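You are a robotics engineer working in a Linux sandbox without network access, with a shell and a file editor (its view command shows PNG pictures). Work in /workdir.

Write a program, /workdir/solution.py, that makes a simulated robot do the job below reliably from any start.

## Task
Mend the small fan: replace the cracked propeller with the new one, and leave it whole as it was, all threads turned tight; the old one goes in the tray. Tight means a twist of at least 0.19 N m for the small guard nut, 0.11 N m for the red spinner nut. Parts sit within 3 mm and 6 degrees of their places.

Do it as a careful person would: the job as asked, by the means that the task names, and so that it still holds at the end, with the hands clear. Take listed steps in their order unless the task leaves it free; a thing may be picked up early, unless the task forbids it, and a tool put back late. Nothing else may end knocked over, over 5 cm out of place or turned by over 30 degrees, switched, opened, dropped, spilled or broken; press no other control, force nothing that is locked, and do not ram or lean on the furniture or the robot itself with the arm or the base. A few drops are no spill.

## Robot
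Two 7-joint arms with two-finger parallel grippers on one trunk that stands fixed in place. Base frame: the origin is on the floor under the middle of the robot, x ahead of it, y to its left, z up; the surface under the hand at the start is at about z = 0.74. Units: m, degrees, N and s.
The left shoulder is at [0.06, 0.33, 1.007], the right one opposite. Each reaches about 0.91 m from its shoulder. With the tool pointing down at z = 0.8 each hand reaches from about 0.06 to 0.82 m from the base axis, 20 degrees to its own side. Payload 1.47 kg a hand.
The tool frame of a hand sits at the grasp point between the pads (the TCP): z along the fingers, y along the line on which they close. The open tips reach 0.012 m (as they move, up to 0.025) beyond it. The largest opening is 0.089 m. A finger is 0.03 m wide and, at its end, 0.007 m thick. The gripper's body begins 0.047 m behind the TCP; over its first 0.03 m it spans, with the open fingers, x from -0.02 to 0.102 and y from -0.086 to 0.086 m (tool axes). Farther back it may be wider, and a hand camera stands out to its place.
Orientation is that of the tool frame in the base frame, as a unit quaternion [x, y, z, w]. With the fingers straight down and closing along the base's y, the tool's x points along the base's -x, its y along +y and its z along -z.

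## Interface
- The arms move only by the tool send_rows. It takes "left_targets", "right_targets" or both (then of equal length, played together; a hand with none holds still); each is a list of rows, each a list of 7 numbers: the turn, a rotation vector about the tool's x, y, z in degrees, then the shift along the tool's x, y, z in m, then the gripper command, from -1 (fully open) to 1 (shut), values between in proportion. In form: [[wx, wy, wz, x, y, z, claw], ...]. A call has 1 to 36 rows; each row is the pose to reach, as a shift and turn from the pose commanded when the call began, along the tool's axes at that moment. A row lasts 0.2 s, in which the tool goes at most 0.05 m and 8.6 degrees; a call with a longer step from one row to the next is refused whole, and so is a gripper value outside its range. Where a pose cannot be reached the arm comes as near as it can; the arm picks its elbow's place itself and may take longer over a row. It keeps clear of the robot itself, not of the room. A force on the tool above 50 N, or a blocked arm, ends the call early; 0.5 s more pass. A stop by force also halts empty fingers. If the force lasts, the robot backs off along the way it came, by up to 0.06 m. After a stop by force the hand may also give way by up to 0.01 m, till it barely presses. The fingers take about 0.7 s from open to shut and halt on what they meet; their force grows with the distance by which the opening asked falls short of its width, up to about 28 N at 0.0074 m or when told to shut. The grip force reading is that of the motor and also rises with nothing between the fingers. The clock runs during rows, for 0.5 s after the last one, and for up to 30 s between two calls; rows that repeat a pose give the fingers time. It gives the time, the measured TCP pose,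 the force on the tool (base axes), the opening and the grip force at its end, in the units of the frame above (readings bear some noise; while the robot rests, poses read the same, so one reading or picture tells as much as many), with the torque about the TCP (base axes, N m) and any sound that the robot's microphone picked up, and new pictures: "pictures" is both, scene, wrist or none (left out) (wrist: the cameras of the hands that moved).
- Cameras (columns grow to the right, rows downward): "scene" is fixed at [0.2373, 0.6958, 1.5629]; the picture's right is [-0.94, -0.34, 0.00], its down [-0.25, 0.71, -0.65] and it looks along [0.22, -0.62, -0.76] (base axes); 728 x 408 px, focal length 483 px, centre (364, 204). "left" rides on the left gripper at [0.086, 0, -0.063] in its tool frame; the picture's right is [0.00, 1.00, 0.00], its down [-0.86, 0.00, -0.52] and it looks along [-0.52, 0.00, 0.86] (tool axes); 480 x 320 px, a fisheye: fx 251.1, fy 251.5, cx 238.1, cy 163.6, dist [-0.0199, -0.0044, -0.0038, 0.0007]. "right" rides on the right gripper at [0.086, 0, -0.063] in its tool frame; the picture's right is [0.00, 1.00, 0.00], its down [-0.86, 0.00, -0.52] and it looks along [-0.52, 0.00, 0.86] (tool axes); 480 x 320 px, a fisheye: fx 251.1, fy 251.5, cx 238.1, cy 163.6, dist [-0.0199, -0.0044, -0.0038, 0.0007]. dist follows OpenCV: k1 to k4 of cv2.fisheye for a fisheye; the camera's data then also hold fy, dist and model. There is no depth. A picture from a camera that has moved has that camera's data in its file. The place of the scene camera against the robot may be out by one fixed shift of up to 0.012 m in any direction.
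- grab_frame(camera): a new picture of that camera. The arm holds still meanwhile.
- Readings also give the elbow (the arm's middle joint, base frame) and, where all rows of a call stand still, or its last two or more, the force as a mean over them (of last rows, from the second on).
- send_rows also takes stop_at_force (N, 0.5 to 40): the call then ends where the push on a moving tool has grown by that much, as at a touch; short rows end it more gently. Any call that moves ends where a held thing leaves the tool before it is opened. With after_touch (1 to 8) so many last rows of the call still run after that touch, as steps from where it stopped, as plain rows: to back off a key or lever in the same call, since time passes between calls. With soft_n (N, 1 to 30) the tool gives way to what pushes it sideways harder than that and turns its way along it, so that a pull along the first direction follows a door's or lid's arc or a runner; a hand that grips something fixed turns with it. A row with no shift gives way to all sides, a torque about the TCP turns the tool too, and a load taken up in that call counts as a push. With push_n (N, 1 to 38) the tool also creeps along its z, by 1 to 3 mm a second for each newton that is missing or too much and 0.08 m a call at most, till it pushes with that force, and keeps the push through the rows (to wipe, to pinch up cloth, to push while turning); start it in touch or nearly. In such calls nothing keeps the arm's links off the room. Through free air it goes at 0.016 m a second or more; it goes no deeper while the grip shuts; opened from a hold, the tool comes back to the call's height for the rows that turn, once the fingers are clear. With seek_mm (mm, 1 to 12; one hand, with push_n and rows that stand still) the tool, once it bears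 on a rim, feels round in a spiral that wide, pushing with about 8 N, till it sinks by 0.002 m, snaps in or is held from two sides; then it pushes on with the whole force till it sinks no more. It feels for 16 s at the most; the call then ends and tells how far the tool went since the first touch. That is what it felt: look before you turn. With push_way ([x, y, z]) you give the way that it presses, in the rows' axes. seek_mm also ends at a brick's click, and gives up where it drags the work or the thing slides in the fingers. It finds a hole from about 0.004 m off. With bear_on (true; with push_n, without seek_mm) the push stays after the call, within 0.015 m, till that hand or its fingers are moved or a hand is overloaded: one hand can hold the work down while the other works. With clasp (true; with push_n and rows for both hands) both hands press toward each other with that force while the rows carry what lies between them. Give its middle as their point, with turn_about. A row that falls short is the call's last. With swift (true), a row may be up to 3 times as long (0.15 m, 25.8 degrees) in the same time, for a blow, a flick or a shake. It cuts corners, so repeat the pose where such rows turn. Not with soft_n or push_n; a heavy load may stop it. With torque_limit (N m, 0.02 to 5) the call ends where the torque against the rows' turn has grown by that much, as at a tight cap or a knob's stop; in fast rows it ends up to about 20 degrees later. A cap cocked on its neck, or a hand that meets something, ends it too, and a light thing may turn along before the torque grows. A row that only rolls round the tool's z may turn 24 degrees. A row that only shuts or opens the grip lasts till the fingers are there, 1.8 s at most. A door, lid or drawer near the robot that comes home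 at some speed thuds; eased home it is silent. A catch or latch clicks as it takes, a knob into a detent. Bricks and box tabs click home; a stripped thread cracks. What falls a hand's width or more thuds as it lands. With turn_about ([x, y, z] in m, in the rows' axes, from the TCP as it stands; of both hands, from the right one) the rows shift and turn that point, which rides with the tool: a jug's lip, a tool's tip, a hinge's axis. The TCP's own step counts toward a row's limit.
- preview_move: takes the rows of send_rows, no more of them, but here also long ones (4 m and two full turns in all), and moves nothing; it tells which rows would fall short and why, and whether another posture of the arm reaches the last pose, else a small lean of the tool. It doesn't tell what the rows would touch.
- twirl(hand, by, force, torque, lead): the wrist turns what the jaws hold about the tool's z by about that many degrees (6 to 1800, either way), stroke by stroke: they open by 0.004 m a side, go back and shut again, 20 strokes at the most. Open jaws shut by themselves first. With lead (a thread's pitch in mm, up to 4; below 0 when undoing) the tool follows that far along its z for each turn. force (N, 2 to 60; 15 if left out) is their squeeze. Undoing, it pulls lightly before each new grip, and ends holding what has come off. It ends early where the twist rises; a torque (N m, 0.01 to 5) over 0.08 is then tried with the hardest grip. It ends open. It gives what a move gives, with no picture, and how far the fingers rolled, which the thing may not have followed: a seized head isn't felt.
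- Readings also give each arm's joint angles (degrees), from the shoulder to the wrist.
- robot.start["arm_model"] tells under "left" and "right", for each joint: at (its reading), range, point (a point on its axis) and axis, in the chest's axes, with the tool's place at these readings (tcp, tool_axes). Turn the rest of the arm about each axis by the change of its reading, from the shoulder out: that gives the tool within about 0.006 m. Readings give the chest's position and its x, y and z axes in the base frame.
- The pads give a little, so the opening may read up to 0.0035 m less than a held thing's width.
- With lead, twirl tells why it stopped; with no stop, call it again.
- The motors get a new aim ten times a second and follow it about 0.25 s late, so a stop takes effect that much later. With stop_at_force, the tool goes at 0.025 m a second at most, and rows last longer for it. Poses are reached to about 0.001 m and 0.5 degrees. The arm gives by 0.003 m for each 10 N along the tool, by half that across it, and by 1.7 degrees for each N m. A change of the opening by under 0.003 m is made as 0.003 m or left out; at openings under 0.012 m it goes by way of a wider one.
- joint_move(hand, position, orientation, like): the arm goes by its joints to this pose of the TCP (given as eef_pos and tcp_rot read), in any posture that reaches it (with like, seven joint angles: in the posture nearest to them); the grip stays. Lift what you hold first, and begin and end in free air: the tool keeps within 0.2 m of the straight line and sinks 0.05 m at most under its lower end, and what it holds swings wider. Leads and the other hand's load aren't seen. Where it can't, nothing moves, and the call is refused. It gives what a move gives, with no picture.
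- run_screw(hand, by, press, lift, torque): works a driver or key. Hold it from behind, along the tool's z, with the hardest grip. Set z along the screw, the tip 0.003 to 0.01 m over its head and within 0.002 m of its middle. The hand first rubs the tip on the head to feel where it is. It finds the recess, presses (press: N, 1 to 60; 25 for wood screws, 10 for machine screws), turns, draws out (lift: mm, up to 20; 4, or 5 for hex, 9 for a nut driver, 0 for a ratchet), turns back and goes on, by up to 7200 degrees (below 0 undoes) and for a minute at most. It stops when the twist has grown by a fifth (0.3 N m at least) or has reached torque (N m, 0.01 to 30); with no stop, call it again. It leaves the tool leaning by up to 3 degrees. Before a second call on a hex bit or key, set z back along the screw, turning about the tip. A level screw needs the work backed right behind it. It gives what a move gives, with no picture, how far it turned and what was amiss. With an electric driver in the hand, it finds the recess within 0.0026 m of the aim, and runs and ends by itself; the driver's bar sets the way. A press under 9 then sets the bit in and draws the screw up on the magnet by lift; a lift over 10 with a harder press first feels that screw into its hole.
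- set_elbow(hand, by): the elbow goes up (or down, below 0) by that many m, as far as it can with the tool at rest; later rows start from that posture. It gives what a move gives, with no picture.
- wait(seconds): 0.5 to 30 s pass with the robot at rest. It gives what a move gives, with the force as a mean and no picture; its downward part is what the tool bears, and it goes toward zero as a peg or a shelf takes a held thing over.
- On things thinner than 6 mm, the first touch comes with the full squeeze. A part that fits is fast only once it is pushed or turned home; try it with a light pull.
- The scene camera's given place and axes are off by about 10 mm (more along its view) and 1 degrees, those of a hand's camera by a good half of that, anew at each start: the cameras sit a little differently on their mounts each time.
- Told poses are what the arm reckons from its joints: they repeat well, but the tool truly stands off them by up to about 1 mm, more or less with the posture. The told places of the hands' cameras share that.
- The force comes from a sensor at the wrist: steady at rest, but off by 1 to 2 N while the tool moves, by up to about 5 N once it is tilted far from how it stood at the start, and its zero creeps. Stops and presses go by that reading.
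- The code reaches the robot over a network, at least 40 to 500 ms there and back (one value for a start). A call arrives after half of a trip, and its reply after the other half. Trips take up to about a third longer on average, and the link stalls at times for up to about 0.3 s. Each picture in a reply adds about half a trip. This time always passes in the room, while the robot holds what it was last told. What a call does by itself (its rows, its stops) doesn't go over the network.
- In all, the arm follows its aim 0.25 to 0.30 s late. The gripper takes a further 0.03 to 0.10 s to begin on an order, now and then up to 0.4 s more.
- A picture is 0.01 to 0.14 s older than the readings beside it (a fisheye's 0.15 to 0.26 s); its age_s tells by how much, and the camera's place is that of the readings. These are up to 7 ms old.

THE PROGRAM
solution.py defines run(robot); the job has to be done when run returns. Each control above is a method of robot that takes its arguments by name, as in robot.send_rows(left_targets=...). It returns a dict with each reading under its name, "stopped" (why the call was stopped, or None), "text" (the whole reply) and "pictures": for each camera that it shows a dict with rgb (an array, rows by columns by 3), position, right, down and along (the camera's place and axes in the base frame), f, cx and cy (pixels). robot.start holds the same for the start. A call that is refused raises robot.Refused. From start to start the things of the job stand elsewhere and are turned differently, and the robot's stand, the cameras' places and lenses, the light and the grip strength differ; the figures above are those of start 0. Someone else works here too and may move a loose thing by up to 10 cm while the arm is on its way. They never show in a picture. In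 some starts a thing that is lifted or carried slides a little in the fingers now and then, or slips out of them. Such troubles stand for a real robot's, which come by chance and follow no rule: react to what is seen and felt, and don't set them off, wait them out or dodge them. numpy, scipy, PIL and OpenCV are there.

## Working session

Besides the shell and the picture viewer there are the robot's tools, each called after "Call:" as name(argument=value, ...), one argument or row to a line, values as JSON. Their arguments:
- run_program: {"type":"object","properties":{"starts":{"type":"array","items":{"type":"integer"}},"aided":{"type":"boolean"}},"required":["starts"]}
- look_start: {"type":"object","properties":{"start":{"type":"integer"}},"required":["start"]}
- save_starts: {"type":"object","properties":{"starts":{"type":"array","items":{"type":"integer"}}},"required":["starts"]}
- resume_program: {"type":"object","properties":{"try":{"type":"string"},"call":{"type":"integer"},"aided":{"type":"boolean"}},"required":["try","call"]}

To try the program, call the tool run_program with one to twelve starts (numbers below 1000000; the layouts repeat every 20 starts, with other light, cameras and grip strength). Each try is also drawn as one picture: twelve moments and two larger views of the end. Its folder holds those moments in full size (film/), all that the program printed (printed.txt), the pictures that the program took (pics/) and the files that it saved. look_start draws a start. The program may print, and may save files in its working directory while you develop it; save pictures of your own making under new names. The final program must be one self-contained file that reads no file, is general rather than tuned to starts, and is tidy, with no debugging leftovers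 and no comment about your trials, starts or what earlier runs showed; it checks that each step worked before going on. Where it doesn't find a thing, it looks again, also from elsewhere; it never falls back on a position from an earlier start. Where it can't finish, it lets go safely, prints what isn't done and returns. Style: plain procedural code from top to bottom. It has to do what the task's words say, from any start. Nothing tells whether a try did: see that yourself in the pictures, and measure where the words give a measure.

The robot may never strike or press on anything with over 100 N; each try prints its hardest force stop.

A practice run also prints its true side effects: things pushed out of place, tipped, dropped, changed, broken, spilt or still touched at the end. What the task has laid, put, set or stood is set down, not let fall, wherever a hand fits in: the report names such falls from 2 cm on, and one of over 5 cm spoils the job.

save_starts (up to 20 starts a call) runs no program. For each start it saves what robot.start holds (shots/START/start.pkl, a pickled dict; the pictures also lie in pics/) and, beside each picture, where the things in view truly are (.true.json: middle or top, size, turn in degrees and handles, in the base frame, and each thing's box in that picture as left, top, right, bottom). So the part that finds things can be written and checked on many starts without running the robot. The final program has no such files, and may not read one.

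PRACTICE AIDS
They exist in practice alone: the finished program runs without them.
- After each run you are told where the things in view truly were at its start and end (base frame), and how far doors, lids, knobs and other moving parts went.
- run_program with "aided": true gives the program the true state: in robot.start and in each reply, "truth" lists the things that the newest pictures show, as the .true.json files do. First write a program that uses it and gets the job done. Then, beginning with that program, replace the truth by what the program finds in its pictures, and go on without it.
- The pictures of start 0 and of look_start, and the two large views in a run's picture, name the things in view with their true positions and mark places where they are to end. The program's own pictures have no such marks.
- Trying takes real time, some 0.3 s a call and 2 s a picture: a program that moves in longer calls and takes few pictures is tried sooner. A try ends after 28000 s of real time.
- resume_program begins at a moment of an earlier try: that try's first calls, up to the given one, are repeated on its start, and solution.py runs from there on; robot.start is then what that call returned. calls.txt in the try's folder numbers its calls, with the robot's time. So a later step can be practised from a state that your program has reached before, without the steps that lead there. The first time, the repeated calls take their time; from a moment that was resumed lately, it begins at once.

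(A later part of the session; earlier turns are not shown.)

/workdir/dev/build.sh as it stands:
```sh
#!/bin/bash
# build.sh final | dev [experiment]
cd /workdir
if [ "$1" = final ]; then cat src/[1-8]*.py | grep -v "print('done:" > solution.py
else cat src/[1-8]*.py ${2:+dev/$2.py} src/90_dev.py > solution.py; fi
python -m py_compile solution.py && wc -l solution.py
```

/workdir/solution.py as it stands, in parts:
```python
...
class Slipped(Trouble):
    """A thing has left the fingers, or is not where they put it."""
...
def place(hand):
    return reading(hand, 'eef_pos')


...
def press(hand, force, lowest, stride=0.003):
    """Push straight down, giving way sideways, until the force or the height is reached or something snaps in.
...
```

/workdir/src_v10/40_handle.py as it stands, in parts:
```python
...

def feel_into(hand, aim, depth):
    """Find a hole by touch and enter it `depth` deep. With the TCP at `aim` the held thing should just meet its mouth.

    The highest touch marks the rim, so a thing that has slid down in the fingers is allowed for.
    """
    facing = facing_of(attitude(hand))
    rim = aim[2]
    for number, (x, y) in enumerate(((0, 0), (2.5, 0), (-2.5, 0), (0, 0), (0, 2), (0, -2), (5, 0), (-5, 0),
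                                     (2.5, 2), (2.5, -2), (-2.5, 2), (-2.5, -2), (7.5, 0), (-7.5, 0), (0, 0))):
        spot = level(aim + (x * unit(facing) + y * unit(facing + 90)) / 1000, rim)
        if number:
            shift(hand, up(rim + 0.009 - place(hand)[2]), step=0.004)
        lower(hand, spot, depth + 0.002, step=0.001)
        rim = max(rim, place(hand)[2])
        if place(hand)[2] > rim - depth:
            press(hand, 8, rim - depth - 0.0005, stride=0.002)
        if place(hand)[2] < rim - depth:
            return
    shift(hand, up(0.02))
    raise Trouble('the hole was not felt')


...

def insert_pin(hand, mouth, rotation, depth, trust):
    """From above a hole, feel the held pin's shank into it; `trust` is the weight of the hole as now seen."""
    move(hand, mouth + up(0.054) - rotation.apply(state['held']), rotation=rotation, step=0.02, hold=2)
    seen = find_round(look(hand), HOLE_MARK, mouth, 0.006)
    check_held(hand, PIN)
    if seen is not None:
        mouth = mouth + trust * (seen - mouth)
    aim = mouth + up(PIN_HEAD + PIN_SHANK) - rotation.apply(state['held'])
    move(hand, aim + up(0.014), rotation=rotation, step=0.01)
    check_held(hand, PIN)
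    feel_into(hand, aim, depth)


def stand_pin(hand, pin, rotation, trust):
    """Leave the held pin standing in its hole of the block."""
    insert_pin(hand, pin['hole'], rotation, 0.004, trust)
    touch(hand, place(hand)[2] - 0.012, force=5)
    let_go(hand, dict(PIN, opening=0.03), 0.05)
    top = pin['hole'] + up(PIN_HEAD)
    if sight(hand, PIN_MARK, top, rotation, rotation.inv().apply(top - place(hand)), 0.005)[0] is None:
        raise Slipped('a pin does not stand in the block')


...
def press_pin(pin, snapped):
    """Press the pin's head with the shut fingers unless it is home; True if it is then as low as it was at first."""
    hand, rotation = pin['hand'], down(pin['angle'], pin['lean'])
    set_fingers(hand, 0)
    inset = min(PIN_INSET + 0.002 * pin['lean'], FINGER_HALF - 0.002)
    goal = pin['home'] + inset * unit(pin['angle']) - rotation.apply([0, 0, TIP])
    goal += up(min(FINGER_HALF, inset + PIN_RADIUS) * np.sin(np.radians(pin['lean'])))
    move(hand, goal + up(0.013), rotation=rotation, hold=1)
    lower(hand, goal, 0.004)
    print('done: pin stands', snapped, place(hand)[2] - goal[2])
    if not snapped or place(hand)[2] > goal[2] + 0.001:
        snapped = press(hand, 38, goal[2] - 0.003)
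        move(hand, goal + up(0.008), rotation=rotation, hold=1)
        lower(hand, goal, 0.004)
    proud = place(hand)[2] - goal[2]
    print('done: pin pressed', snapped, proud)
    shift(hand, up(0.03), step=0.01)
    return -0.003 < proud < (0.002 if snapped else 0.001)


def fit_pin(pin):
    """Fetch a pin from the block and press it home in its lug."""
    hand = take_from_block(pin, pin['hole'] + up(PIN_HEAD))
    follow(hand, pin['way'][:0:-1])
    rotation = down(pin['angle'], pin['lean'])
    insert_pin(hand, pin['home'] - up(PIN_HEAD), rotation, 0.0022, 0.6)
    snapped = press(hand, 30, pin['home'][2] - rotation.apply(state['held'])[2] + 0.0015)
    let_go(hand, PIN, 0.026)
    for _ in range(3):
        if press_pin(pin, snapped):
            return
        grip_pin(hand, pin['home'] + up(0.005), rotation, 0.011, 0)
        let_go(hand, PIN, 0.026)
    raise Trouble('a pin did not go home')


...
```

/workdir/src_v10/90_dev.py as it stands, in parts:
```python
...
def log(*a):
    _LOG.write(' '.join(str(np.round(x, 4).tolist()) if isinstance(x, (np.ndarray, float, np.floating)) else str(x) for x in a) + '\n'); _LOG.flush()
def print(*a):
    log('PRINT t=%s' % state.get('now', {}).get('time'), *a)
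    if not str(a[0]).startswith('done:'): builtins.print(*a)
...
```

```bash
cd /workdir && grep -n "fit_pin/" runs/048_start508/log.txt | grep " L " | cut -c1-250 | sed 's/fit_pins\/fit_pin\///' | head -50; echo; grep -n "fit_pin/" runs/048_start308/log.txt | grep " L " | cut -c1-250 | sed 's/fit_pins\/fit_pin\///' | head -40
```

```text
387:#381 t1159.3 L take_from_block/work_with/rest/reach/move  p [0.5553, 0.0306, 1.049] fac -58.7 tilt 0.2 F [0.3, -0.9, -0.5] Tz -0.01 w 0.0 J 15 22 20 -23 
388:#382 t1161.5 L take_from_block/work_with/rest/reach joint_move p [0.2986, 0.5302, 1.0892] fac 12.4 tilt 0.4 F [-0.1, -0.9, 0.5] Tz -0.01 w 0.0 J -39 -32 0 -27 
625:#609 t1645.2 L take_from_block/grip_pin/set_fingers  p [0.3001, 0.5296, 1.0891] fac 12.4 tilt 0.2 F [-0.1, -0.9, 0.6] Tz -0.04 w 0.0209 J -39 -32 0 -27 
626:#610 t1649.0 L take_from_block/grip_pin/reach joint_move p [0.3955, -0.114, 1.0491] fac -90.7 tilt 1.8 F [-0.1, -1.3, 0.3] Tz -0.03 w 0.0209 J 55 14 -3 -38 
627:#611 t1651.2 L take_from_block/grip_pin/sight/view_from/travel/move  p [0.3955, -0.1155, 0.9691] fac -90.6 tilt 2.0 F [0.1, -1.0, 0.4] Tz -0.04 w 0.0209 J 54 15 -2 -39 
628:#612 t1654.1 L take_from_block/grip_pin/sight/view_from/travel/move  p [0.3952, -0.1148, 0.9299] fac -90.0 tilt 2.0 F [-0.1, -0.9, 1.0] Tz -0.03 w 0.0209 J 54 17 -2 -38 
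630:#614 t1661.7 L take_from_block/grip_pin/move  p [0.3949, -0.1527, 0.8006] fac -90.5 tilt 1.9 F [0.1, -1.1, 0.6] Tz -0.03 w 0.0209 J 56 32 -1 -37 
631:#615 t1663.9 L take_from_block/grip_pin/lower/shift  p [0.3953, -0.154, 0.7864] fac -90.5 tilt 1.9 F [0.0, -1.4, 0.4] Tz -0.03 w 0.0209 J 56 34 -1 -37 
632:#616 t1665.8 L take_from_block/grip_pin/lower/shift  p [0.3942, -0.1541, 0.782] fac -90.5 tilt 1.9 F [-0.3, -1.4, 0.6] Tz -0.03 w 0.0209 J 56 34 -1 -37 ['stopped in row 4 (left hand): TOUCH']
633:#617 t1668.0 L take_from_block/grip_pin/set_fingers  p [0.3944, -0.154, 0.7825] fac -90.5 tilt 2.1 F [1.2, -3.3, 1.6] Tz -0.03 w 0.0151 J 56 34 -1 -37 
634:#618 t1670.5 L take_from_block/shift  p [0.3951, -0.1536, 0.8016] fac -90.5 tilt 1.9 F [-0.2, -1.2, 0.6] Tz -0.04 w 0.0151 J 56 32 -1 -37 
637:#621 t1679.9 L insert_pin/move  p [0.6862, 0.03, 0.9418] fac -0.4 tilt 2.8 F [0.0, -1.1, 0.7] Tz -0.03 w 0.0148 J 35 50 -20 19 
639:#623 t1682.0 L insert_pin/move  p [0.6866, 0.0305, 0.9278] fac -0.3 tilt 2.2 F [-0.2, -1.4, 0.5] Tz -0.02 w 0.0148 J 35 51 -20 19 
640:#624 t1683.8 L insert_pin/feel_into/lower/shift  p [0.6859, 0.0304, 0.9199] fac -0.3 tilt 2.2 F [0.3, -1.3, 0.6] Tz -0.02 w 0.0148 J 35 51 -20 19 
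641:#625 t1687.1 L insert_pin/feel_into/lower/shift  p [0.686, 0.0298, 0.9119] fac -0.3 tilt 2.1 F [-0.1, -1.6, 1.5] Tz -0.02 w 0.0148 J 35 51 -19 19 ['stopped in row 10 (left hand): TOUCH']
642:#626 t1688.7 L press  p [0.6861, 0.0298, 0.9119] fac -0.3 tilt 2.3 F [-1.1, -0.8, 4.2] Tz -0.02 w 0.0148 J 35 51 -19 19 
643:#627 t1690.2 L press  p [0.6862, 0.0299, 0.9119] fac -0.4 tilt 2.4 F [-1.8, -1.1, 7.3] Tz -0.02 w 0.0148 J 35 51 -19 19 
644:#628 t1691.8 L press  p [0.6864, 0.0298, 0.9119] fac -0.5 tilt 2.4 F [-1.3, -0.6, 10.5] Tz -0.02 w 0.0148 J 35 51 -19 19 
645:#629 t1693.4 L press  p [0.6864, 0.0299, 0.9119] fac -0.5 tilt 2.7 F [-1.5, -0.9, 13.4] Tz -0.02 w 0.0148 J 35 51 -19 19 
646:#630 t1695.0 L press  p [0.6865, 0.0299, 0.9118] fac -0.5 tilt 2.8 F [-3.0, -0.3, 17.2] Tz -0.03 w 0.0148 J 35 51 -19 19 
647:#631 t1696.5 L press  p [0.6865, 0.0299, 0.9118] fac -0.4 tilt 2.9 F [-2.7, 0.3, 20.4] Tz -0.03 w 0.0148 J 35 50 -19 19 
648:#632 t1698.1 L press  p [0.6864, 0.0299, 0.9118] fac -0.5 tilt 3.3 F [-1.7, -0.3, 22.6] Tz -0.02 w 0.0148 J 36 50 -20 19 
649:#633 t1699.6 L press  p [0.6863, 0.03, 0.9117] fac -0.5 tilt 3.5 F [-1.7, -0.4, 25.5] Tz -0.02 w 0.0148 J 36 49 -20 19 
650:#634 t1701.2 L press  p [0.6867, 0.0301, 0.9101] fac -0.5 tilt 3.7 F [0.0, -0.7, 26.7] Tz -0.02 w 0.0148 J 36 49 -20 19 
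651:#635 t1702.7 L press  p [0.6865, 0.0301, 0.9078] fac -0.5 tilt 3.8 F [-0.9, -1.3, 27.7] Tz -0.02 w 0.0148 J 36 49 -20 18 
652:#636 t1704.2 L press  p [0.6862, 0.0302, 0.9045] fac -0.5 tilt 3.8 F [-1.0, -1.6, 27.1] Tz -0.02 w 0.0148 J 36 49 -19 18 
653:#637 t1705.8 L press  p [0.6863, 0.0301, 0.9036] fac -0.5 tilt 3.8 F [-1.1, -1.4, 28.9] Tz -0.02 w 0.0148 J 36 49 -19 18 
654:#638 t1708.3 L press/shift  p [0.6877, 0.0305, 0.9031] fac -0.2 tilt 1.8 F [0.2, -1.6, 1.3] Tz -0.03 w 0.0148 J 35 52 -19 19 
655:#639 t1709.7 L let_go/set_fingers  p [0.6875, 0.0307, 0.903] fac -0.2 tilt 1.8 F [0.1, -1.1, 0.6] Tz -0.03 w 0.0212 J 35 52 -19 19 
656:#640 t1711.2 L let_go/shift  p [0.6873, 0.0308, 0.9288] fac -0.2 tilt 1.8 F [-0.1, -1.0, 0.3] Tz -0.04 w 0.0212 J 34 52 -19 20 
657:#641 t1712.5 L press_pin/set_fingers  p [0.6873, 0.0303, 0.9297] fac -0.2 tilt 1.8 F [-0.3, -0.9, 0.5] Tz -0.03 w 0.0 J 34 52 -19 20 
658:#642 t1713.9 L press_pin/move  p [0.6902, 0.03, 0.9261] fac -0.8 tilt 1.9 F [0.1, -1.2, 0.4] Tz -0.03 w 0.0 J 33 53 -18 19 
659:#643 t1715.8 L press_pin/lower/shift  p [0.6903, 0.0308, 0.9213] fac -0.8 tilt 1.9 F [0.0, -1.1, 1.4] Tz -0.03 w 0.0 J 33 53 -18 19 ['stopped in row 3 (left hand): TOUCH']
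661:#644 t1717.3 L press_pin/press  p [0.6903, 0.0305, 0.9208] fac -0.8 tilt 2.2 F [1.2, -0.8, 3.8] Tz -0.03 w 0.0 J 34 53 -18 19 
662:#645 t1718.9 L press_pin/press  p [0.691, 0.0307, 0.92] fac -0.8 tilt 2.2 F [1.4, -1.7, 5.4] Tz -0.02 w 0.0 J 34 53 -18 19 
663:#646 t1720.4 L press_pin/press  p [0.6918, 0.0307, 0.9192] fac -0.8 tilt 2.3 F [1.8, -1.0, 7.2] Tz -0.03 w 0.0 J 34 53 -18 19 
664:#647 t1722.0 L press_pin/press  p [0.6929, 0.0305, 0.9178] fac -0.8 tilt 2.5 F [2.5, -0.5, 8.6] Tz -0.04 w 0.0 J 34 53 -18 19 
665:#648 t1723.6 L press_pin/press  p [0.694, 0.0308, 0.9158] fac -0.8 tilt 2.7 F [3.0, -1.6, 8.9] Tz -0.03 w 0.0 J 33 53 -18 19 
666:#649 t1725.1 L press_pin/press  p [0.6964, 0.0317, 0.9082] fac -0.7 tilt 2.6 F [7.9, -1.5, 4.6] Tz -0.02 w 0.0 J 33 54 -18 19 
667:#650 t1726.5 L press_pin/press/shift  p [0.6967, 0.0315, 0.9094] fac -0.8 tilt 2.1 F [2.6, -1.6, 0.9] Tz -0.02 w 0.0 J 33 55 -18 19 
668:#651 t1727.8 L press_pin/move  p [0.6888, 0.0307, 0.9214] fac -0.6 tilt 2.0 F [-0.2, -0.9, 0.6] Tz -0.04 w 0.0 J 34 52 -18 19 ['heard: thud']
669:#652 t1730.1 L press_pin/lower/shift  p [0.6904, 0.0305, 0.9093] fac -0.6 tilt 2.0 F [-0.2, -0.9, 0.5] Tz -0.03 w 0.0 J 34 53 -18 19 
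671:#653 t1731.7 L press_pin/shift  p [0.6898, 0.0304, 0.9384] fac -0.6 tilt 2.0 F [0.0, -0.8, 0.1] Tz -0.04 w 0.0 J 33 53 -18 20 
672:#654 t1733.0 L grip_pin/set_fingers  p [0.6899, 0.0304, 0.9394] fac -0.6 tilt 2.0 F [0.4, -0.9, 0.4] Tz -0.04 w 0.0209 J 33 53 -18 20 
673:#655 t1735.3 L grip_pin/reach/move  p [0.6901, 0.0301, 1.0476] fac -0.9 tilt 11.9 F [0.3, -0.8, 0.6] Tz -0.02 w 0.0209 J 35 41 -19 20 
674:#656 t1737.6 L grip_pin/reach joint_move p [0.6455, 0.0309, 1.0487] fac -0.6 tilt 4.1 F [0.1, -1.2, 0.2] Tz -0.02 w 0.0209 J 27 38 0 26 
675:#657 t1739.6 L grip_pin/sight/view_from/travel/move  p [0.6441, 0.0307, 0.9713] fac -0.6 tilt 1.7 F [0.0, -1.0, 0.7] Tz -0.04 w 0.0209 J 27 38 0 26 
677:#659 t1742.1 L grip_pin/sight/view_from/travel/move  p [0.6434, 0.0759, 1.0315] fac -0.5 tilt 1.9 F [0.0, -0.9, 0.4] Tz -0.03 w 0.0209 J 24 33 0 23 
679:#661 t1744.7 L grip_pin/sight/view_from/travel/move  p [0.6429, -0.014, 1.0311] fac -0.4 tilt 5.8 F [-0.1, -1.1, 0.5] Tz -0.02 w 0.0209 J 30 41 0 30 

341:#337 t975.9 L take_from_block/work_with/rest/reach/move  p [0.556, 0.0303, 1.0478] fac -59.7 tilt 0.1 F [-0.3, 0.7, -0.2] Tz -0.01 w 0.0 J 15 22 20 -23 
342:#338 t978.0 L take_from_block/work_with/rest/reach joint_move p [0.2991, 0.53, 1.0883] fac 11.4 tilt 0.2 F [-0.3, 0.1, 0.4] Tz -0.01 w 0.0 J -39 -32 0 -28 
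430:#422 t1118.5 L take_from_block/grip_pin/set_fingers  p [0.3, 0.53, 1.0884] fac 11.3 tilt 0.1 F [-0.4, 0.1, 0.1] Tz -0.03 w 0.0208 J -39 -31 0 -28 
431:#423 t1121.3 L take_from_block/grip_pin/reach joint_move p [0.3955, -0.1149, 1.0484] fac -90.2 tilt 2.1 F [-0.6, 0.2, 0.1] Tz -0.02 w 0.0208 J 54 14 -2 -38 
432:#424 t1122.5 L take_from_block/grip_pin/sight/view_from/travel/move  p [0.3955, -0.1143, 0.9688] fac -90.2 tilt 2.0 F [-0.4, -0.3, 0.5] Tz -0.02 w 0.0208 J 53 15 -1 -38 
433:#425 t1125.2 L take_from_block/grip_pin/sight/view_from/travel/move  p [0.3956, -0.1145, 0.928] fac -90.3 tilt 1.9 F [-0.6, 0.1, 0.4] Tz -0.01 w 0.0208 J 53 17 0 -38 
435:#427 t1132.1 L take_from_block/grip_pin/move  p [0.3963, -0.1545, 0.8028] fac -90.3 tilt 1.9 F [-0.3, -0.3, 0.0] Tz -0.02 w 0.0208 J 55 33 0 -37 
436:#428 t1134.0 L take_from_block/grip_pin/lower/shift  p [0.397, -0.1541, 0.7877] fac -90.3 tilt 1.9 F [-0.2, 0.4, 0.3] Tz -0.02 w 0.0208 J 55 34 0 -37 
437:#429 t1135.5 L take_from_block/grip_pin/lower/shift  p [0.3971, -0.1549, 0.7827] fac -90.3 tilt 1.9 F [-0.1, 0.0, 0.0] Tz -0.02 w 0.0208 J 55 35 0 -37 
438:#430 t1136.7 L take_from_block/grip_pin/set_fingers  p [0.3964, -0.155, 0.783] fac -90.5 tilt 1.9 F [-2.2, -0.4, 0.6] Tz -0.02 w 0.0148 J 55 35 0 -37 
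439:#431 t1138.2 L take_from_block/shift  p [0.3973, -0.1549, 0.8032] fac -90.3 tilt 1.9 F [-0.4, -0.1, -0.4] Tz -0.02 w 0.0148 J 55 33 0 -36 
442:#434 t1146.8 L insert_pin/move  p [0.6871, 0.0309, 0.9404] fac -0.7 tilt 2.9 F [-0.4, 0.3, 0.1] Tz -0.03 w 0.0148 J 34 50 -17 20 
444:#436 t1148.5 L insert_pin/move  p [0.6881, 0.0308, 0.9271] fac -0.7 tilt 1.8 F [-0.4, 0.2, 0.3] Tz -0.02 w 0.0148 J 33 52 -17 20 
445:#437 t1150.0 L insert_pin/feel_into/lower/shift  p [0.6879, 0.0299, 0.9189] fac -0.7 tilt 1.8 F [-0.4, 0.3, 0.4] Tz -0.02 w 0.0148 J 33 52 -17 19 
446:#438 t1152.9 L insert_pin/feel_into/lower/shift  p [0.687, 0.0299, 0.9111] fac -0.7 tilt 1.7 F [-0.9, 0.2, 0.5] Tz -0.02 w 0.0148 J 34 52 -18 19 ['stopped in row 11 (left hand): TOUCH']
447:#439 t1154.2 L insert_pin/feel_into/press  p [0.6871, 0.0298, 0.9113] fac -0.8 tilt 1.8 F [-1.7, -0.4, 2.9] Tz -0.02 w 0.0148 J 34 52 -18 19 
448:#440 t1155.5 L insert_pin/feel_into/press  p [0.6868, 0.0296, 0.911] fac -0.7 tilt 1.8 F [-2.7, 0.8, 5.0] Tz -0.02 w 0.0148 J 34 52 -18 19 
449:#441 t1156.8 L insert_pin/feel_into/press  p [0.6866, 0.0296, 0.9108] fac -0.8 tilt 2.0 F [-2.8, 0.2, 6.1] Tz -0.02 w 0.0148 J 34 51 -18 19 
450:#442 t1158.2 L insert_pin/feel_into/press  p [0.6864, 0.0297, 0.9109] fac -0.7 tilt 2.1 F [-1.1, 0.9, 7.6] Tz -0.02 w 0.0148 J 34 51 -18 19 
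451:#443 t1159.5 L insert_pin/feel_into/press  p [0.6864, 0.0307, 0.906] fac -0.7 tilt 2.0 F [-2.0, 0.6, 5.5] Tz -0.03 w 0.0148 J 34 51 -18 19 
452:#444 t1160.6 L insert_pin/feel_into/press/shift  p [0.6865, 0.0308, 0.906] fac -0.8 tilt 1.8 F [-0.3, -1.8, 0.7] Tz -0.02 w 0.0148 J 34 51 -18 19 
453:#445 t1161.9 L press  p [0.6865, 0.0308, 0.906] fac -0.7 tilt 1.9 F [-1.8, -2.0, 3.2] Tz -0.02 w 0.0148 J 34 51 -18 19 
454:#446 t1163.2 L press  p [0.6865, 0.0308, 0.906] fac -0.7 tilt 1.9 F [-3.2, -0.5, 6.8] Tz -0.02 w 0.0148 J 34 51 -18 19 
455:#447 t1164.5 L press  p [0.6863, 0.0309, 0.9057] fac -0.7 tilt 2.1 F [-2.6, -0.5, 9.6] Tz -0.02 w 0.0148 J 34 51 -18 19 
456:#448 t1165.8 L press  p [0.6862, 0.0309, 0.9049] fac -0.7 tilt 2.4 F [-2.0, -1.9, 11.8] Tz -0.01 w 0.0148 J 35 50 -18 19 
457:#449 t1167.1 L press  p [0.686, 0.0309, 0.9022] fac -0.7 tilt 2.4 F [-2.3, -0.7, 12.7] Tz -0.02 w 0.0148 J 35 50 -18 19 
458:#450 t1168.4 L press/shift  p [0.6863, 0.0307, 0.9022] fac -0.7 tilt 1.8 F [-0.7, -0.9, 1.0] Tz -0.02 w 0.0148 J 34 51 -18 19 
459:#451 t1169.5 L let_go/set_fingers  p [0.6864, 0.0312, 0.9024] fac -0.7 tilt 1.8 F [-0.5, 0.0, 0.6] Tz -0.02 w 0.0208 J 34 51 -18 19 
460:#452 t1170.9 L let_go/shift  p [0.6864, 0.0313, 0.9291] fac -0.7 tilt 1.8 F [-0.1, 0.2, 0.4] Tz -0.03 w 0.0208 J 33 51 -18 19 
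461:#453 t1172.0 L press_pin/set_fingers  p [0.6865, 0.0317, 0.9284] fac -0.7 tilt 1.7 F [-0.2, 0.3, 0.1] Tz -0.04 w 0.0 J 33 51 -18 19 
462:#454 t1173.1 L press_pin/move  p [0.6902, 0.0302, 0.9267] fac -0.2 tilt 2.3 F [-0.3, 0.1, 0.0] Tz -0.02 w 0.0 J 33 52 -18 20 
463:#455 t1174.6 L press_pin/lower/shift  p [0.6902, 0.0306, 0.9178] fac -0.2 tilt 2.3 F [-0.5, 0.3, 0.4] Tz -0.03 w 0.0 J 33 52 -18 20 
464:#456 t1176.2 L press_pin/lower/shift  p [0.6903, 0.0312, 0.9146] fac -0.2 tilt 2.2 F [-0.5, 0.1, 0.7] Tz -0.03 w 0.0 J 33 52 -18 19 ['stopped in row 5 (left hand): TOUCH']
466:#457 t1177.5 L press_pin/press  p [0.6904, 0.0312, 0.9146] fac -0.2 tilt 2.3 F [-1.1, 0.5, 4.0] Tz -0.03 w 0.0 J 34 52 -18 19 
467:#458 t1178.8 L press_pin/press  p [0.6905, 0.0311, 0.9146] fac -0.2 tilt 2.4 F [-2.1, 1.1, 7.4] Tz -0.03 w 0.0 J 34 52 -18 19 
468:#459 t1180.1 L press_pin/press  p [0.6898, 0.031, 0.9143] fac -0.4 tilt 2.6 F [-2.5, 1.2, 10.1] Tz -0.03 w 0.0 J 34 51 -18 19 
469:#460 t1181.4 L press_pin/press  p [0.6893, 0.0308, 0.9126] fac -0.4 tilt 2.6 F [-2.4, 1.3, 11.3] Tz -0.03 w 0.0 J 34 51 -18 19 ['heard: snap']
470:#461 t1182.8 L press_pin/press/shift  p [0.6889, 0.0304, 0.9127] fac -0.2 tilt 2.2 F [-0.4, 0.5, 1.1] Tz -0.03 w 0.0 J 34 52 -17 20 
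471:#462 t1183.9 L press_pin/move  p [0.6903, 0.0309, 0.9208] fac -0.7 tilt 2.0 F [-0.4, -0.2, 0.3] Tz -0.02 w 0.0 J 33 53 -17 19 
472:#463 t1185.9 L press_pin/lower/shift  p [0.6911, 0.0298, 0.9128] fac -0.8 tilt 2.0 F [-0.8, 0.3, 0.8] Tz -0.02 w 0.0 J 33 53 -17 20 ['stopped in row 6 (left hand): TOUCH']
```

```bash
cd /workdir && cat > /tmp/pinstat.py <<'EOF'
import re,glob,sys
import numpy as np
rows=[]
for f in sorted(glob.glob('runs/0[3-4]*_start*/log.txt')):
    L=open(f).read().split('\n')
    cur=None
    for l in L:
        m=re.match(r'#(\d+) t[\d.]+ ([LR]) (\S+)\s+\S*\s*p \[([^\]]+)\] fac (\S+) tilt (\S+) F \[([^\]]+)\].* w (\S+) J',l)
        if l.startswith('PRINT') and 'pin stands' in l and cur is not None and 'stands' not in cur:
            cur['stands']=l.split('stands')[1].strip()[:14]
        if not m: continue
        w=m.group(3); p=np.array(eval(m.group(4))); F=eval(m.group(7))
        if 'fit_pin/' not in w: continue
        w=w.split('fit_pin/')[1]
        if w=='take_from_block/grip_pin/lower/shift':
            g=(p[2],'TOUCH' in l)
        if w=='take_from_block/shift':
            cur=dict(f=f.split('/')[1],hand=m.group(2),tilt=float(m.group(6)),g=g,touches=[],press=[]);rows.append(cur)
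        if cur is None: continue
        if w=='insert_pin/move': cur['aim']=p[2]-0.014
        if w=='insert_pin/feel_into/lower/shift': cur['last']=p[2]; 
        if w=='insert_pin/feel_into/lower/shift' and 'TOUCH' in l: cur['touches'].append(p[2])
        if w.startswith('insert_pin/feel_into'): cur['end']=p[2]
        if w=='press': cur['press'].append((p[2],F[2],'snap' in l))
out=[]
for r in rows:
    if 'end' not in r or not r['press']: continue
    a=r['aim']
    fp=[z for z,F,s in r['press'] if F>6.5]
    out.append((r['f'],r['hand'],round(r['tilt']),round(r['g'][0],4),int(r['g'][1]),round(a,4),[round((t-a)*1000,1) for t in r['touches']],round((r['end']-a)*1000,1),round((fp[0]-a)*1000,1) if fp else None,round((r['press'][-1][0]-a)*1000,1),round(max(F for z,F,s in r['press'])),any(s for z,F,s in r['press']),r.get('stands')))
print(len(out))
for o in out[-100:]: print(*o)
EOF
python /tmp/pinstat.py
```

```text
119
041_start214 R 0 0.7815 0 0.9115 [np.float64(-0.8)] -5.0 -6.2 -10.1 28 False False 0.0017
041_start215 R 0 0.7811 0 0.912 [np.float64(-2.8)] -2.8 -7.1 -10.7 27 False False 0.002
041_start215 R 0 0.7812 1 0.9117 [np.float64(-1.9)] -2.8 -6.7 -10.6 29 False False 0.0018
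041_start215 L 14 0.7862 0 0.9158 [np.float64(-1.6)] -6.8 -6.9 -10.8 14 False False 0.0014
041_start216 R 0 0.7813 0 0.9115 [] -3.1 -6.4 -10.0 24 False False 0.0019
041_start216 R 0 0.7812 1 0.9119 [np.float64(-2.5)] -2.5 -4.0 -10.8 32 False False 0.0015
041_start216 R 0 0.7817 0 0.9128 [np.float64(-2.4)] -3.9 -4.6 -11.3 32 False False 0.0026
041_start217 R 0 0.7821 0 0.913 [np.float64(-2.5)] -3.9 -5.1 -11.3 27 False False 0.0011
041_start217 R 0 0.7823 0 0.9127 [np.float64(-2.5)] -2.5 -6.8 -10.6 17 False False 0.001
041_start217 R 0 0.7826 0 0.914 [np.float64(-3.7)] -3.7 -5.6 -11.7 24 False False 0.0007
041_start218 R 0 0.782 0 0.913 [] -3.0 -7.3 -10.7 16 False False 0.0013
041_start218 R 0 0.7827 0 0.9123 [np.float64(-1.7)] -1.7 -5.8 -10.1 14 False False 0.0011
041_start218 R 0 0.7823 0 0.9127 [np.float64(-1.0)] -2.6 -2.7 -10.7 21 True True -0.0001
041_start219 R 0 0.7824 0 0.9126 [] -2.6 -6.4 -10.7 14 False False 0.0008
041_start219 R 0 0.7818 0 0.9116 [np.float64(-1.6)] -1.6 -6.7 -10.0 21 False False 0.001
041_start219 R 0 0.7821 0 0.9129 [np.float64(-2.5)] -2.5 -7.0 -10.8 21 False False 0.0011
041_start220 R 0 0.7812 1 0.9121 [] -3.5 -7.4 -11.0 22 False False 0.002
041_start220 R 0 0.7814 1 0.9118 [] -2.5 -4.7 -10.3 22 False False 0.0021
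041_start220 R 0 0.7819 0 0.9109 [np.float64(-1.7)] -1.7 -5.6 -9.7 29 False False 0.0019
041_start221 R 0 0.7812 0 0.9119 [np.float64(-2.2)] -2.2 -6.8 -10.5 27 False False 0.0015
041_start221 R 0 0.782 0 0.9127 [np.float64(-2.5)] -2.5 -4.7 -10.8 23 False False 0.0017
041_start221 R 0 0.7816 0 0.9127 [] -3.5 -5.5 -11.3 27 False False 0.0019
041_start222 R 0 0.7819 0 0.9125 [np.float64(-2.8)] -2.8 -3.8 -10.6 26 False False 0.0018
041_start222 R 0 0.7815 0 0.9119 [] -2.6 -6.5 -10.4 31 False False 0.0015
041_start222 L 0 0.7818 0 0.9135 [] -4.0 -7.3 -11.3 21 False False 0.0014
041_start223 R 0 0.7809 1 0.9113 [] -3.3 -7.5 -10.6 24 False False 0.0018
041_start223 R 0 0.7808 0 0.9111 [] -2.8 -7.1 -10.5 21 False False 0.0018
041_start223 R 0 0.7805 0 0.9112 [] -2.5 -6.8 -10.6 24 False False 0.0017
041_start224 R 0 0.782 0 0.9126 [np.float64(-2.3)] -3.2 -7.0 -10.7 16 False False 0.0014
041_start224 R 0 0.7813 0 0.912 [] -2.7 -4.4 -10.6 33 False False 0.0013
041_start224 R 0 0.7814 0 0.912 [] -3.4 -7.1 -10.6 24 False False 0.0017
042_start214 R 0 0.7815 0 0.912 [np.float64(-3.1)] -3.1 -7.0 -10.6 29 False False 0.0015
042_start214 R 0 0.7816 0 0.9123 [np.float64(-2.0)] -3.8 -7.1 -10.8 28 False False 0.0013
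042_start214 R 0 0.7818 0 0.9125 [np.float64(-1.0), np.float64(-1.0), np.float64(-2.9)] -2.9 -6.9 -10.9 21 False False 0.0014
042_start225 R 0 0.7811 0 0.912 [np.float64(-2.8)] -2.8 -6.7 -10.9 31 False False 0.0015
042_start225 R 0 0.7816 0 0.9121 [] -2.5 -4.3 -10.5 24 False False 0.0015
042_start225 L 2 0.7816 0 0.9136 [] -3.2 -5.1 -11.1 27 False False 0.0015
042_start226 R 0 0.7812 0 0.9121 [np.float64(-2.4)] -3.1 -4.9 -10.9 28 False False 0.0019
042_start226 R 0 0.7812 0 0.912 [] -3.2 -7.4 -10.8 21 False False 0.0016
042_start226 R 0 0.7812 0 0.9119 [] -3.3 -5.0 -10.8 25 False False 0.0017
042_start227 R 0 0.7816 0 0.9116 [] -1.8 -3.8 -10.1 32 False False 0.0028
042_start227 R 0 0.7816 0 0.9124 [] -2.6 -6.6 -10.7 21 False False 0.0012
042_start227 L 14 0.7852 0 0.9171 [] -3.6 -5.9 -11.8 25 False False 0.0032
042_start228 R 0 0.7824 0 0.9131 [np.float64(-2.2)] -3.2 -4.7 -11.4 23 False False 0.0006
042_start228 R 0 0.7819 0 0.9134 [np.float64(-3.6)] -3.6 -5.1 -11.8 25 False False 0.0008
042_start228 L 2 0.7821 0 0.9132 [np.float64(-2.2)] -5.5 -5.2 -11.0 27 False False 0.0014
042_start229 R 0 0.782 0 0.9122 [np.float64(-0.8)] -2.6 -2.6 -10.5 24 True True -0.0001
042_start229 R 0 0.7824 0 0.9129 [] -2.3 -4.5 -11.2 33 False False 0.0025
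042_start229 R 0 0.7823 0 0.9128 [np.float64(-1.8)] -4.3 -6.9 -10.7 18 False False 0.0014
042_start230 R 0 0.7817 0 0.9115 [np.float64(-1.5)] -1.5 -3.7 -9.9 25 False False 0.0021
042_start230 R 0 0.7818 0 0.9125 [np.float64(-2.4)] -3.6 -5.2 -10.9 23 False False 0.0019
042_start230 R 0 0.7817 0 0.9124 [] -3.4 -7.4 -11.0 25 False False 0.0015
042_start231 R 0 0.7817 0 0.9124 [np.float64(-2.1)] -4.1 -7.3 -11.0 21 False False 0.0016
042_start231 R 0 0.7817 0 0.9123 [] -3.0 -4.8 -10.7 20 False False 0.0014
042_start231 L 0 0.7815 0 0.9118 [np.float64(-2.3)] -2.3 -6.7 -10.6 30 False False 0.0016
042_start232 R 0 0.7819 0 0.9118 [np.float64(-2.4)] -3.6 -4.7 -10.8 30 False False 0.0015
042_start232 R 0 0.7813 0 0.9119 [] -3.6 -7.4 -10.6 20 False False 0.0014
042_start232 R 4 0.7821 0 0.9118 [np.float64(-1.6)] -1.6 -4.3 -10.1 28 False False 0.0014
042_start233 R 0 0.782 0 0.9127 [np.float64(-2.6)] -2.6 -7.3 -11.0 19 False False 0.001
042_start233 R 0 0.782 0 0.9127 [np.float64(-2.7)] -2.7 -5.2 -11.0 22 False False 0.0014
042_start233 R 0 0.7817 0 0.9121 [np.float64(-1.2), np.float64(-1.2), np.float64(-2.2)] -3.6 -7.4 -10.7 24 False False 0.0012
042_start234 R 0 0.7817 0 0.9124 [] -2.9 -7.5 -11.2 15 False False 0.001
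042_start234 R 0 0.7807 0 0.9117 [] -3.5 -7.8 -10.8 20 False False 0.0014
042_start234 R 0 0.7813 0 0.9111 [np.float64(-1.1)] -2.9 -4.8 -10.3 21 True True -0.0004
042_start235 R 0 0.7816 0 0.9124 [np.float64(-2.8)] -2.8 -6.8 -10.8 22 False False 0.0019
042_start235 R 0 0.781 0 0.9117 [np.float64(-2.2)] -2.2 -4.6 -10.5 29 False False 0.0015
042_start235 L 14 0.7854 0 0.9166 [] -3.1 -5.5 -12.0 24 False False 0.002
044_start310 R 0 0.7822 0 0.9127 [np.float64(-2.9)] -2.9 -6.7 -10.6 27 False False 0.0015
044_start310 R 0 0.7826 0 0.9127 [np.float64(-1.4)] -2.5 -3.5 -10.1 30 False False 0.0012
044_start310 R 0 0.7823 0 0.913 [np.float64(-1.1)] -4.2 -4.8 -10.6 30 False False 0.0015
044_start325 R 0 0.7824 0 0.9123 [np.float64(-1.6)] -2.5 -3.1 -10.4 32 False False 0.0023
044_start325 R 0 0.7818 0 0.9128 [np.float64(-3.5)] -3.5 -6.7 -10.6 24 False False 0.0015
044_start325 L 2 0.7827 0 0.9119 [np.float64(-2.0)] -2.0 -5.5 -9.8 24 False False 0.0009
044_start329 R 0 0.782 0 0.9125 [np.float64(-2.9)] -2.9 -6.7 -10.6 22 False False 0.0009
044_start329 R 0 0.7817 0 0.9123 [np.float64(-1.9)] -3.9 -4.6 -10.8 32 False False 0.0013
044_start329 R 0 0.7824 0 0.9132 [] -3.2 -7.4 -10.8 18 False False 0.001
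044_start332 R 0 0.7813 1 0.9115 [] -2.2 -5.8 -9.9 24 False False 0.0016
044_start332 R 0 0.7819 0 0.9127 [np.float64(-2.6)] -2.6 -7.4 -10.8 20 False False 0.0012
044_start332 R 4 0.7829 0 0.9131 [np.float64(-1.4)] -2.7 -6.2 -10.2 15 False False 0.001
044_start345 R 0 0.7821 0 0.9123 [np.float64(-1.9)] -3.1 -4.1 -10.5 21 False False 0.0014
044_start345 R 0 0.7819 0 0.9118 [] -2.8 -6.2 -10.2 23 False False 0.0015
044_start345 L 2 0.7821 0 0.9131 [np.float64(-2.6)] -2.6 -6.9 -10.7 27 False False 0.0012
044_start349 R 0 0.7824 0 0.9128 [np.float64(-2.1)] -2.6 -4.1 -11.3 30 False False 0.0023
044_start349 R 0 0.7817 0 0.9127 [np.float64(-2.1)] -3.8 -4.9 -11.0 24 False False 0.0012
044_start349 R 0 0.7819 0 0.9123 [np.float64(-0.6), np.float64(-0.7)] -2.4 -4.2 -10.5 26 False False 0.0019
046_start430 R 0 0.7816 0 0.9124 [np.float64(-2.8)] -2.8 -4.6 -10.9 31 False False 0.0012
046_start430 R 0 0.7823 0 0.9131 [np.float64(-2.8)] -2.8 -4.4 -11.6 31 False False 0.0025
046_start430 R 0 0.7817 0 0.9125 [np.float64(-2.2)] -3.4 -4.1 -10.9 28 False False 0.0011
048_start308 R 0 0.7817 0 0.9125 [np.float64(-2.3)] -3.7 -7.9 -10.9 22 False False 0.0012
048_start308 R 0 0.7817 0 0.9122 [] -2.8 -6.7 -10.6 23 False False 0.0017
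048_start308 L 2 0.7827 0 0.9131 [np.float64(-2.0)] -7.1 -7.1 -10.9 13 False False 0.0014
048_start412 R 0 0.7812 0 0.9122 [np.float64(-2.8)] -2.8 -4.2 -10.8 28 False False 0.0018
048_start412 R 0 0.7811 0 0.9125 [np.float64(-3.0)] -3.0 -5.9 -11.4 33 False False 0.0015
048_start412 R 4 0.7829 0 0.9131 [] -2.7 -6.9 -10.3 15 False False 0.0016
048_start508 R 0 0.7807 1 0.9118 [np.float64(-2.6)] -3.8 -4.6 -10.4 32 False False 0.0034
048_start508 R 0 0.7808 0 0.9104 [np.float64(-1.7)] -1.7 -3.9 -9.5 24 False False 0.0022
048_start508 L 2 0.782 1 0.9138 [np.float64(-1.9)] -1.9 -1.9 -10.2 29 False False 0.0076
048_start512 R 0 0.7814 0 0.9125 [np.float64(-2.6)] -2.6 -4.6 -10.9 20 False False 0.0018
048_start512 R 0 0.7816 0 0.9124 [] -2.6 -4.4 -10.9 25 False False 0.0012
048_start512 R 4 0.7824 0 0.9133 [] -3.3 -5.0 -11.2 23 False False 0.0011
```

```bash
cd /workdir && cat >> /tmp/pinstat.py <<'EOF'
print('----')
tab=[]
for r in rows:
    if 'end' not in r or not r['press']: continue
    a=r['aim']
    def at(Fm):
        zs=[z for z,F,s in r['press'] if F>Fm]
        return round(float((zs[0] if zs else r['press'][-1][0])-a)*1000,1)
    tab.append((at(9),at(12),at(15),at(18),at(21),r['f'],r['hand'],round(r['tilt']),r.get('stands')))
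for t in sorted(tab,reverse=True)[:30]: print(*t)
EOF
python /tmp/pinstat.py | sed -n '/----/,$p'; grep -n "fit_pin/" runs/041_start218/log.txt | tail -42 | cut -c1-200 | sed 's/fit_pins\/fit_pin\///;s/fit_pin\///' | head -32
```

```text
----
-1.9 -1.9 -2.0 -2.0 -2.0 048_start508 L 2 False 0.0076
-4.5 -6.8 -6.8 -7.5 -8.5 042_start229 R 0 False 0.0025
-4.7 -7.5 -8.0 -8.5 -10.3 041_start220 R 0 False 0.0021
-4.8 -7.2 -7.7 -8.1 -8.6 046_start430 R 0 False 0.0011
-4.9 -4.9 -5.6 -6.4 -7.1 042_start229 R 0 True -0.0001
-5.0 -5.0 -5.8 -6.6 -6.6 041_start218 R 0 True -0.0001
-5.0 -7.1 -7.1 -8.3 -8.3 041_start222 R 0 False 0.0018
-5.0 -7.5 -7.8 -8.4 -8.8 041_start216 R 0 False 0.0026
-5.1 -6.0 -6.4 -7.1 -10.3 042_start234 R 0 True -0.0004
-5.1 -7.4 -7.8 -8.6 -8.6 046_start430 R 0 False 0.0025
-5.3 -5.5 -5.9 -6.4 -7.2 044_start325 R 0 False 0.0023
-5.3 -7.7 -8.2 -8.2 -9.0 037_start208 R 0 False 0.002
-5.5 -5.9 -6.7 -7.1 -7.9 044_start310 R 0 False 0.0012
-5.6 -6.3 -7.2 -9.6 -9.8 044_start325 L 2 False 0.0009
-6.1 -6.3 -6.7 -7.4 -7.7 042_start227 R 0 False 0.0028
-6.2 -6.2 -6.8 -7.3 -8.4 042_start230 R 0 False 0.0021
-6.2 -7.0 -10.2 -10.2 -10.2 044_start332 R 4 False 0.001
-6.4 -6.4 -7.2 -7.7 -7.8 040_start209 R 0 False 0.0014
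-6.4 -6.6 -6.9 -7.4 -8.5 048_start508 R 0 False 0.0022
-6.4 -6.9 -7.6 -8.0 -10.5 044_start345 R 0 False 0.0014
-6.5 -6.5 -7.1 -7.6 -8.1 044_start349 R 0 False 0.0019
-6.5 -7.1 -9.1 -9.1 -9.3 041_start220 R 0 False 0.0019
-6.6 -6.6 -7.5 -7.5 -8.4 041_start213 R 0 False 0.0017
-6.6 -7.1 -7.5 -8.1 -9.7 040_start209 R 0 False 0.0015
-6.6 -7.1 -7.7 -8.0 -8.4 042_start225 R 0 False 0.0015
-6.6 -7.1 -7.7 -8.2 -10.0 044_start310 R 0 False 0.0015
-6.6 -7.2 -7.9 -9.5 -9.9 044_start332 R 0 False 0.0016
-6.6 -7.6 -7.6 -8.5 -10.7 042_start227 R 0 False 0.0012
-6.7 -7.1 -7.5 -8.0 -10.1 040_start211 R 0 False 0.0014
-6.7 -7.3 -7.7 -8.2 -8.6 042_start235 R 0 False 0.0015
507:#495 t1145.4 R press_pin/press  p [0.3895, 0.0945, 0.913] fac 119.9 tilt 0.3 F [-1.5, -2.4, 11.2] Tz -0.01 w 0.0 J 54 15 -2 -68 ['heard: snap']
508:#496 t1146.4 R press_pin/press/shift  p [0.3891, 0.0942, 0.913] fac 119.9 tilt 0.1 F [-0.2, -0.3, 0.9] Tz 0.0 w 0.0 J 54 15 -2 -68 
509:#497 t1147.4 R press_pin/move  p [0.3884, 0.0949, 0.9214] fac 119.9 tilt 0.1 F [-0.1, -0.2, 0.0] Tz 0.0 w 0.0 J 54 15 -2 -68 
510:#498 t1148.4 R press_pin/lower/shift  p [0.3885, 0.0938, 0.9182] fac 119.9 tilt 0.1 F [-0.1, -0.2, -0.2] Tz 0.0 w 0.0 J 54 15 -2 -68 
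511:#499 t1150.2 R press_pin/lower/shift  p [0.3883, 0.0941, 0.9131] fac 119.9 tilt 0.1 F [0.0, -0.3, 0.5] Tz 0.0 w 0.0 J 54 15 -2 -68 ['stopped in row 6 (right hand): TOUCH']
513:#500 t1151.4 R press_pin/shift  p [0.3885, 0.0943, 0.9435] fac 119.9 tilt 0.0 F [0.0, 0.0, 0.0] Tz 0.0 w 0.0 J 54 13 -2 -68 
514:#501 t1152.3 R take_from_block/grip_pin/set_fingers  p [0.3886, 0.0942, 0.9424] fac 119.9 tilt 0.0 F [0.2, 0.2, 0.0] Tz 0.0 w 0.0208 J 54 13 -2 -68 
515:#502 t1153.5 R take_from_block/grip_pin/reach/move  p [0.3888, 0.0938, 1.0492] fac 119.9 tilt 0.1 F [0.0, 0.2, -0.5] Tz 0.01 w 0.0208 J 53 11 -1 -67 
516:#503 t1158.1 R take_from_block/grip_pin/reach joint_move p [0.2945, -0.1684, 1.0492] fac -90.3 tilt 0.0 F [0.0, -0.2, -0.3] Tz 0.01 w 0.0208 J 32 -38 1 123 
517:#504 t1160.1 R take_from_block/grip_pin/sight/view_from/travel/move  p [0.2945, -0.1681, 0.8495] fac -90.3 tilt 0.2 F [-0.1, 0.1, -0.1] Tz 0.0 w 0.0208 J 31 -26 3 123 
518:#505 pic p077 right take_from_block/grip_pin/sight/view_from/look
519:#506 t1161.4 R take_from_block/grip_pin/move  p [0.295, -0.2074, 0.8017] fac -89.8 tilt 0.3 F [-0.3, 0.1, -0.3] Tz 0.01 w 0.0208 J 27 -21 0 117 
520:#507 t1163.2 R take_from_block/grip_pin/lower/shift  p [0.295, -0.2078, 0.7871] fac -89.8 tilt 0.1 F [0.1, 0.5, 0.1] Tz 0.01 w 0.0208 J 27 -17 0 117 
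521:#508 t1164.5 R take_from_block/grip_pin/lower/shift  p [0.2951, -0.2075, 0.7823] fac -89.8 tilt 0.1 F [-0.1, 0.3, 0.0] Tz 0.01 w 0.0208 J 27 -16 0 117 
522:#509 t1165.6 R take_from_block/grip_pin/set_fingers  p [0.295, -0.2075, 0.7823] fac -89.8 tilt 0.1 F [-0.1, 0.0, 0.2] Tz 0.01 w 0.0148 J 27 -16 0 117 
523:#510 t1167.0 R take_from_block/shift  p [0.2951, -0.2075, 0.8025] fac -89.8 tilt 0.1 F [-0.1, 0.1, -0.2] Tz 0.0 w 0.0148 J 27 -21 0 116 
526:#513 t1174.8 R insert_pin/move  p [0.5857, -0.0193, 0.9418] fac 0.1 tilt 0.1 F [-0.2, 0.1, -0.2] Tz 0.01 w 0.0148 J 19 29 14 35 
527:#514 pic p078 right insert_pin/look
528:#515 t1176.0 R insert_pin/move  p [0.586, -0.0199, 0.9267] fac 0.0 tilt 0.1 F [0.0, 0.3, 0.1] Tz 0.01 w 0.0148 J 19 30 14 35 
529:#516 t1177.4 R insert_pin/feel_into/lower/shift  p [0.5865, -0.0195, 0.9176] fac 0.1 tilt 0.1 F [-0.1, 0.0, -0.4] Tz 0.01 w 0.0148 J 19 30 14 35 
530:#517 t1180.0 R insert_pin/feel_into/lower/shift  p [0.5861, -0.02, 0.9117] fac 0.1 tilt 0.1 F [0.0, 0.1, 0.1] Tz 0.01 w 0.0148 J 19 30 14 35 ['stopped in row 10 (right hand): TOUC
531:#518 t1181.2 R insert_pin/feel_into/press  p [0.5861, -0.02, 0.9117] fac 0.1 tilt 0.1 F [-1.1, -1.0, 3.1] Tz 0.01 w 0.0148 J 19 30 14 35 
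532:#519 t1182.4 R insert_pin/feel_into/press  p [0.5859, -0.0199, 0.911] fac 0.1 tilt 0.3 F [-0.5, -1.0, 5.0] Tz 0.01 w 0.0148 J 19 30 14 35 
533:#520 t1183.6 R insert_pin/feel_into/press  p [0.5858, -0.02, 0.9106] fac 0.1 tilt 0.4 F [-0.2, 0.1, 5.9] Tz 0.01 w 0.0148 J 19 30 14 35 
534:#521 t1184.8 R insert_pin/feel_into/press  p [0.5859, -0.0198, 0.9099] fac 0.1 tilt 0.4 F [-1.1, -0.4, 8.3] Tz 0.01 w 0.0148 J 19 30 14 35 
535:#522 t1185.8 R insert_pin/feel_into/press/shift  p [0.5858, -0.0197, 0.9101] fac 0.1 tilt 0.3 F [2.5, 0.2, 0.3] Tz 0.01 w 0.0148 J 19 30 14 35 
536:#523 t1187.0 R press  p [0.5858, -0.0197, 0.9101] fac 0.1 tilt 0.3 F [1.0, -0.8, 4.1] Tz 0.01 w 0.0148 J 19 30 14 35 
537:#524 t1188.2 R press  p [0.5858, -0.0196, 0.91] fac 0.1 tilt 0.3 F [-0.5, -1.9, 8.3] Tz 0.01 w 0.0148 J 19 30 14 35 
538:#525 t1189.4 R press  p [0.5857, -0.0197, 0.9078] fac 0.1 tilt 0.6 F [1.6, 0.1, 8.0] Tz 0.0 w 0.0148 J 19 30 14 35 
539:#526 t1190.6 R press  p [0.5857, -0.0197, 0.9077] fac 0.1 tilt 0.6 F [-0.2, -1.3, 12.6] Tz 0.01 w 0.0148 J 19 30 14 35 
540:#527 t1191.8 R press  p [0.5856, -0.0197, 0.9073] fac 0.0 tilt 0.8 F [-0.1, -1.9, 14.9] Tz 0.01 w 0.0148 J 19 30 14 35 
541:#528 t1192.9 R press  p [0.5854, -0.0202, 0.9069] fac 0.0 tilt 1.2 F [1.3, -0.7, 17.4] Tz 0.01 w 0.0148 J 19 29 14 35 
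```

```bash
cd /workdir && cat dev/ed.py && cp -r src src_v11 && cat > /tmp/e_pin.py <<'EOF'
p='/workdir/src/40_handle.py'
s=open(p).read()
def rep(a,b):
    global s
    assert s.count(a)==1,(a,s.count(a))
    s=s.replace(a,b)
rep('def feel_into(hand, aim, depth):','def feel_into(hand, aim, depth, force=8):')
rep('press(hand, 8, rim - depth - 0.0005, stride=0.002)','press(hand, force, rim - depth - 0.0005, stride=0.002)')
rep('def insert_pin(hand, mouth, rotation, depth, trust):','def insert_pin(hand, mouth, rotation, force, trust):')
rep('    feel_into(hand, aim, depth)\n','    feel_into(hand, aim, 0.0038, force)\n')
rep("insert_pin(hand, pin['hole'], rotation, 0.004, trust)","insert_pin(hand, pin['hole'], rotation, 8, trust)")
rep("rotation, 0.0022, 0.6)","rotation, 12, 0.6)")
rep("""    if not snapped or place(hand)[2] > goal[2] + 0.001:
""","""    if place(hand)[2] > goal[2] + 0.0055:
        raise Slipped('a pin stands too high in its lug to be pressed')
    if not snapped or place(hand)[2] > goal[2] + 0.001:
""")
open(p,'w').write(s)
EOF
python /tmp/e_pin.py && dev/build.sh dev && python -c "import ast;ast.parse(open('solution.py').read())" && grep -n "feel_into(" solution.py
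```

```text
def edit(p,*pairs):
    s=open(p).read()
    for a,b in pairs:
        assert s.count(a)>=1,(p,a)
        s=s.replace(a,b)
    open(p,'w').write(s)
def between(p,a,b,new):
    s=open(p).read(); i=s.index(a); j=s.index(b,i) if b else len(s)
    open(p,'w').write(s[:i]+new+s[j:])
1929 solution.py
970:def feel_into(hand, aim, depth, force=8):
1063:    feel_into(hand, aim, 0.0038, force)
1272:    feel_into(hand, mouth - rotation.apply(state['held']), 0.006)
1294:    feel_into(hand, mouth - rotation.apply(state['held']), 0.0035)
```

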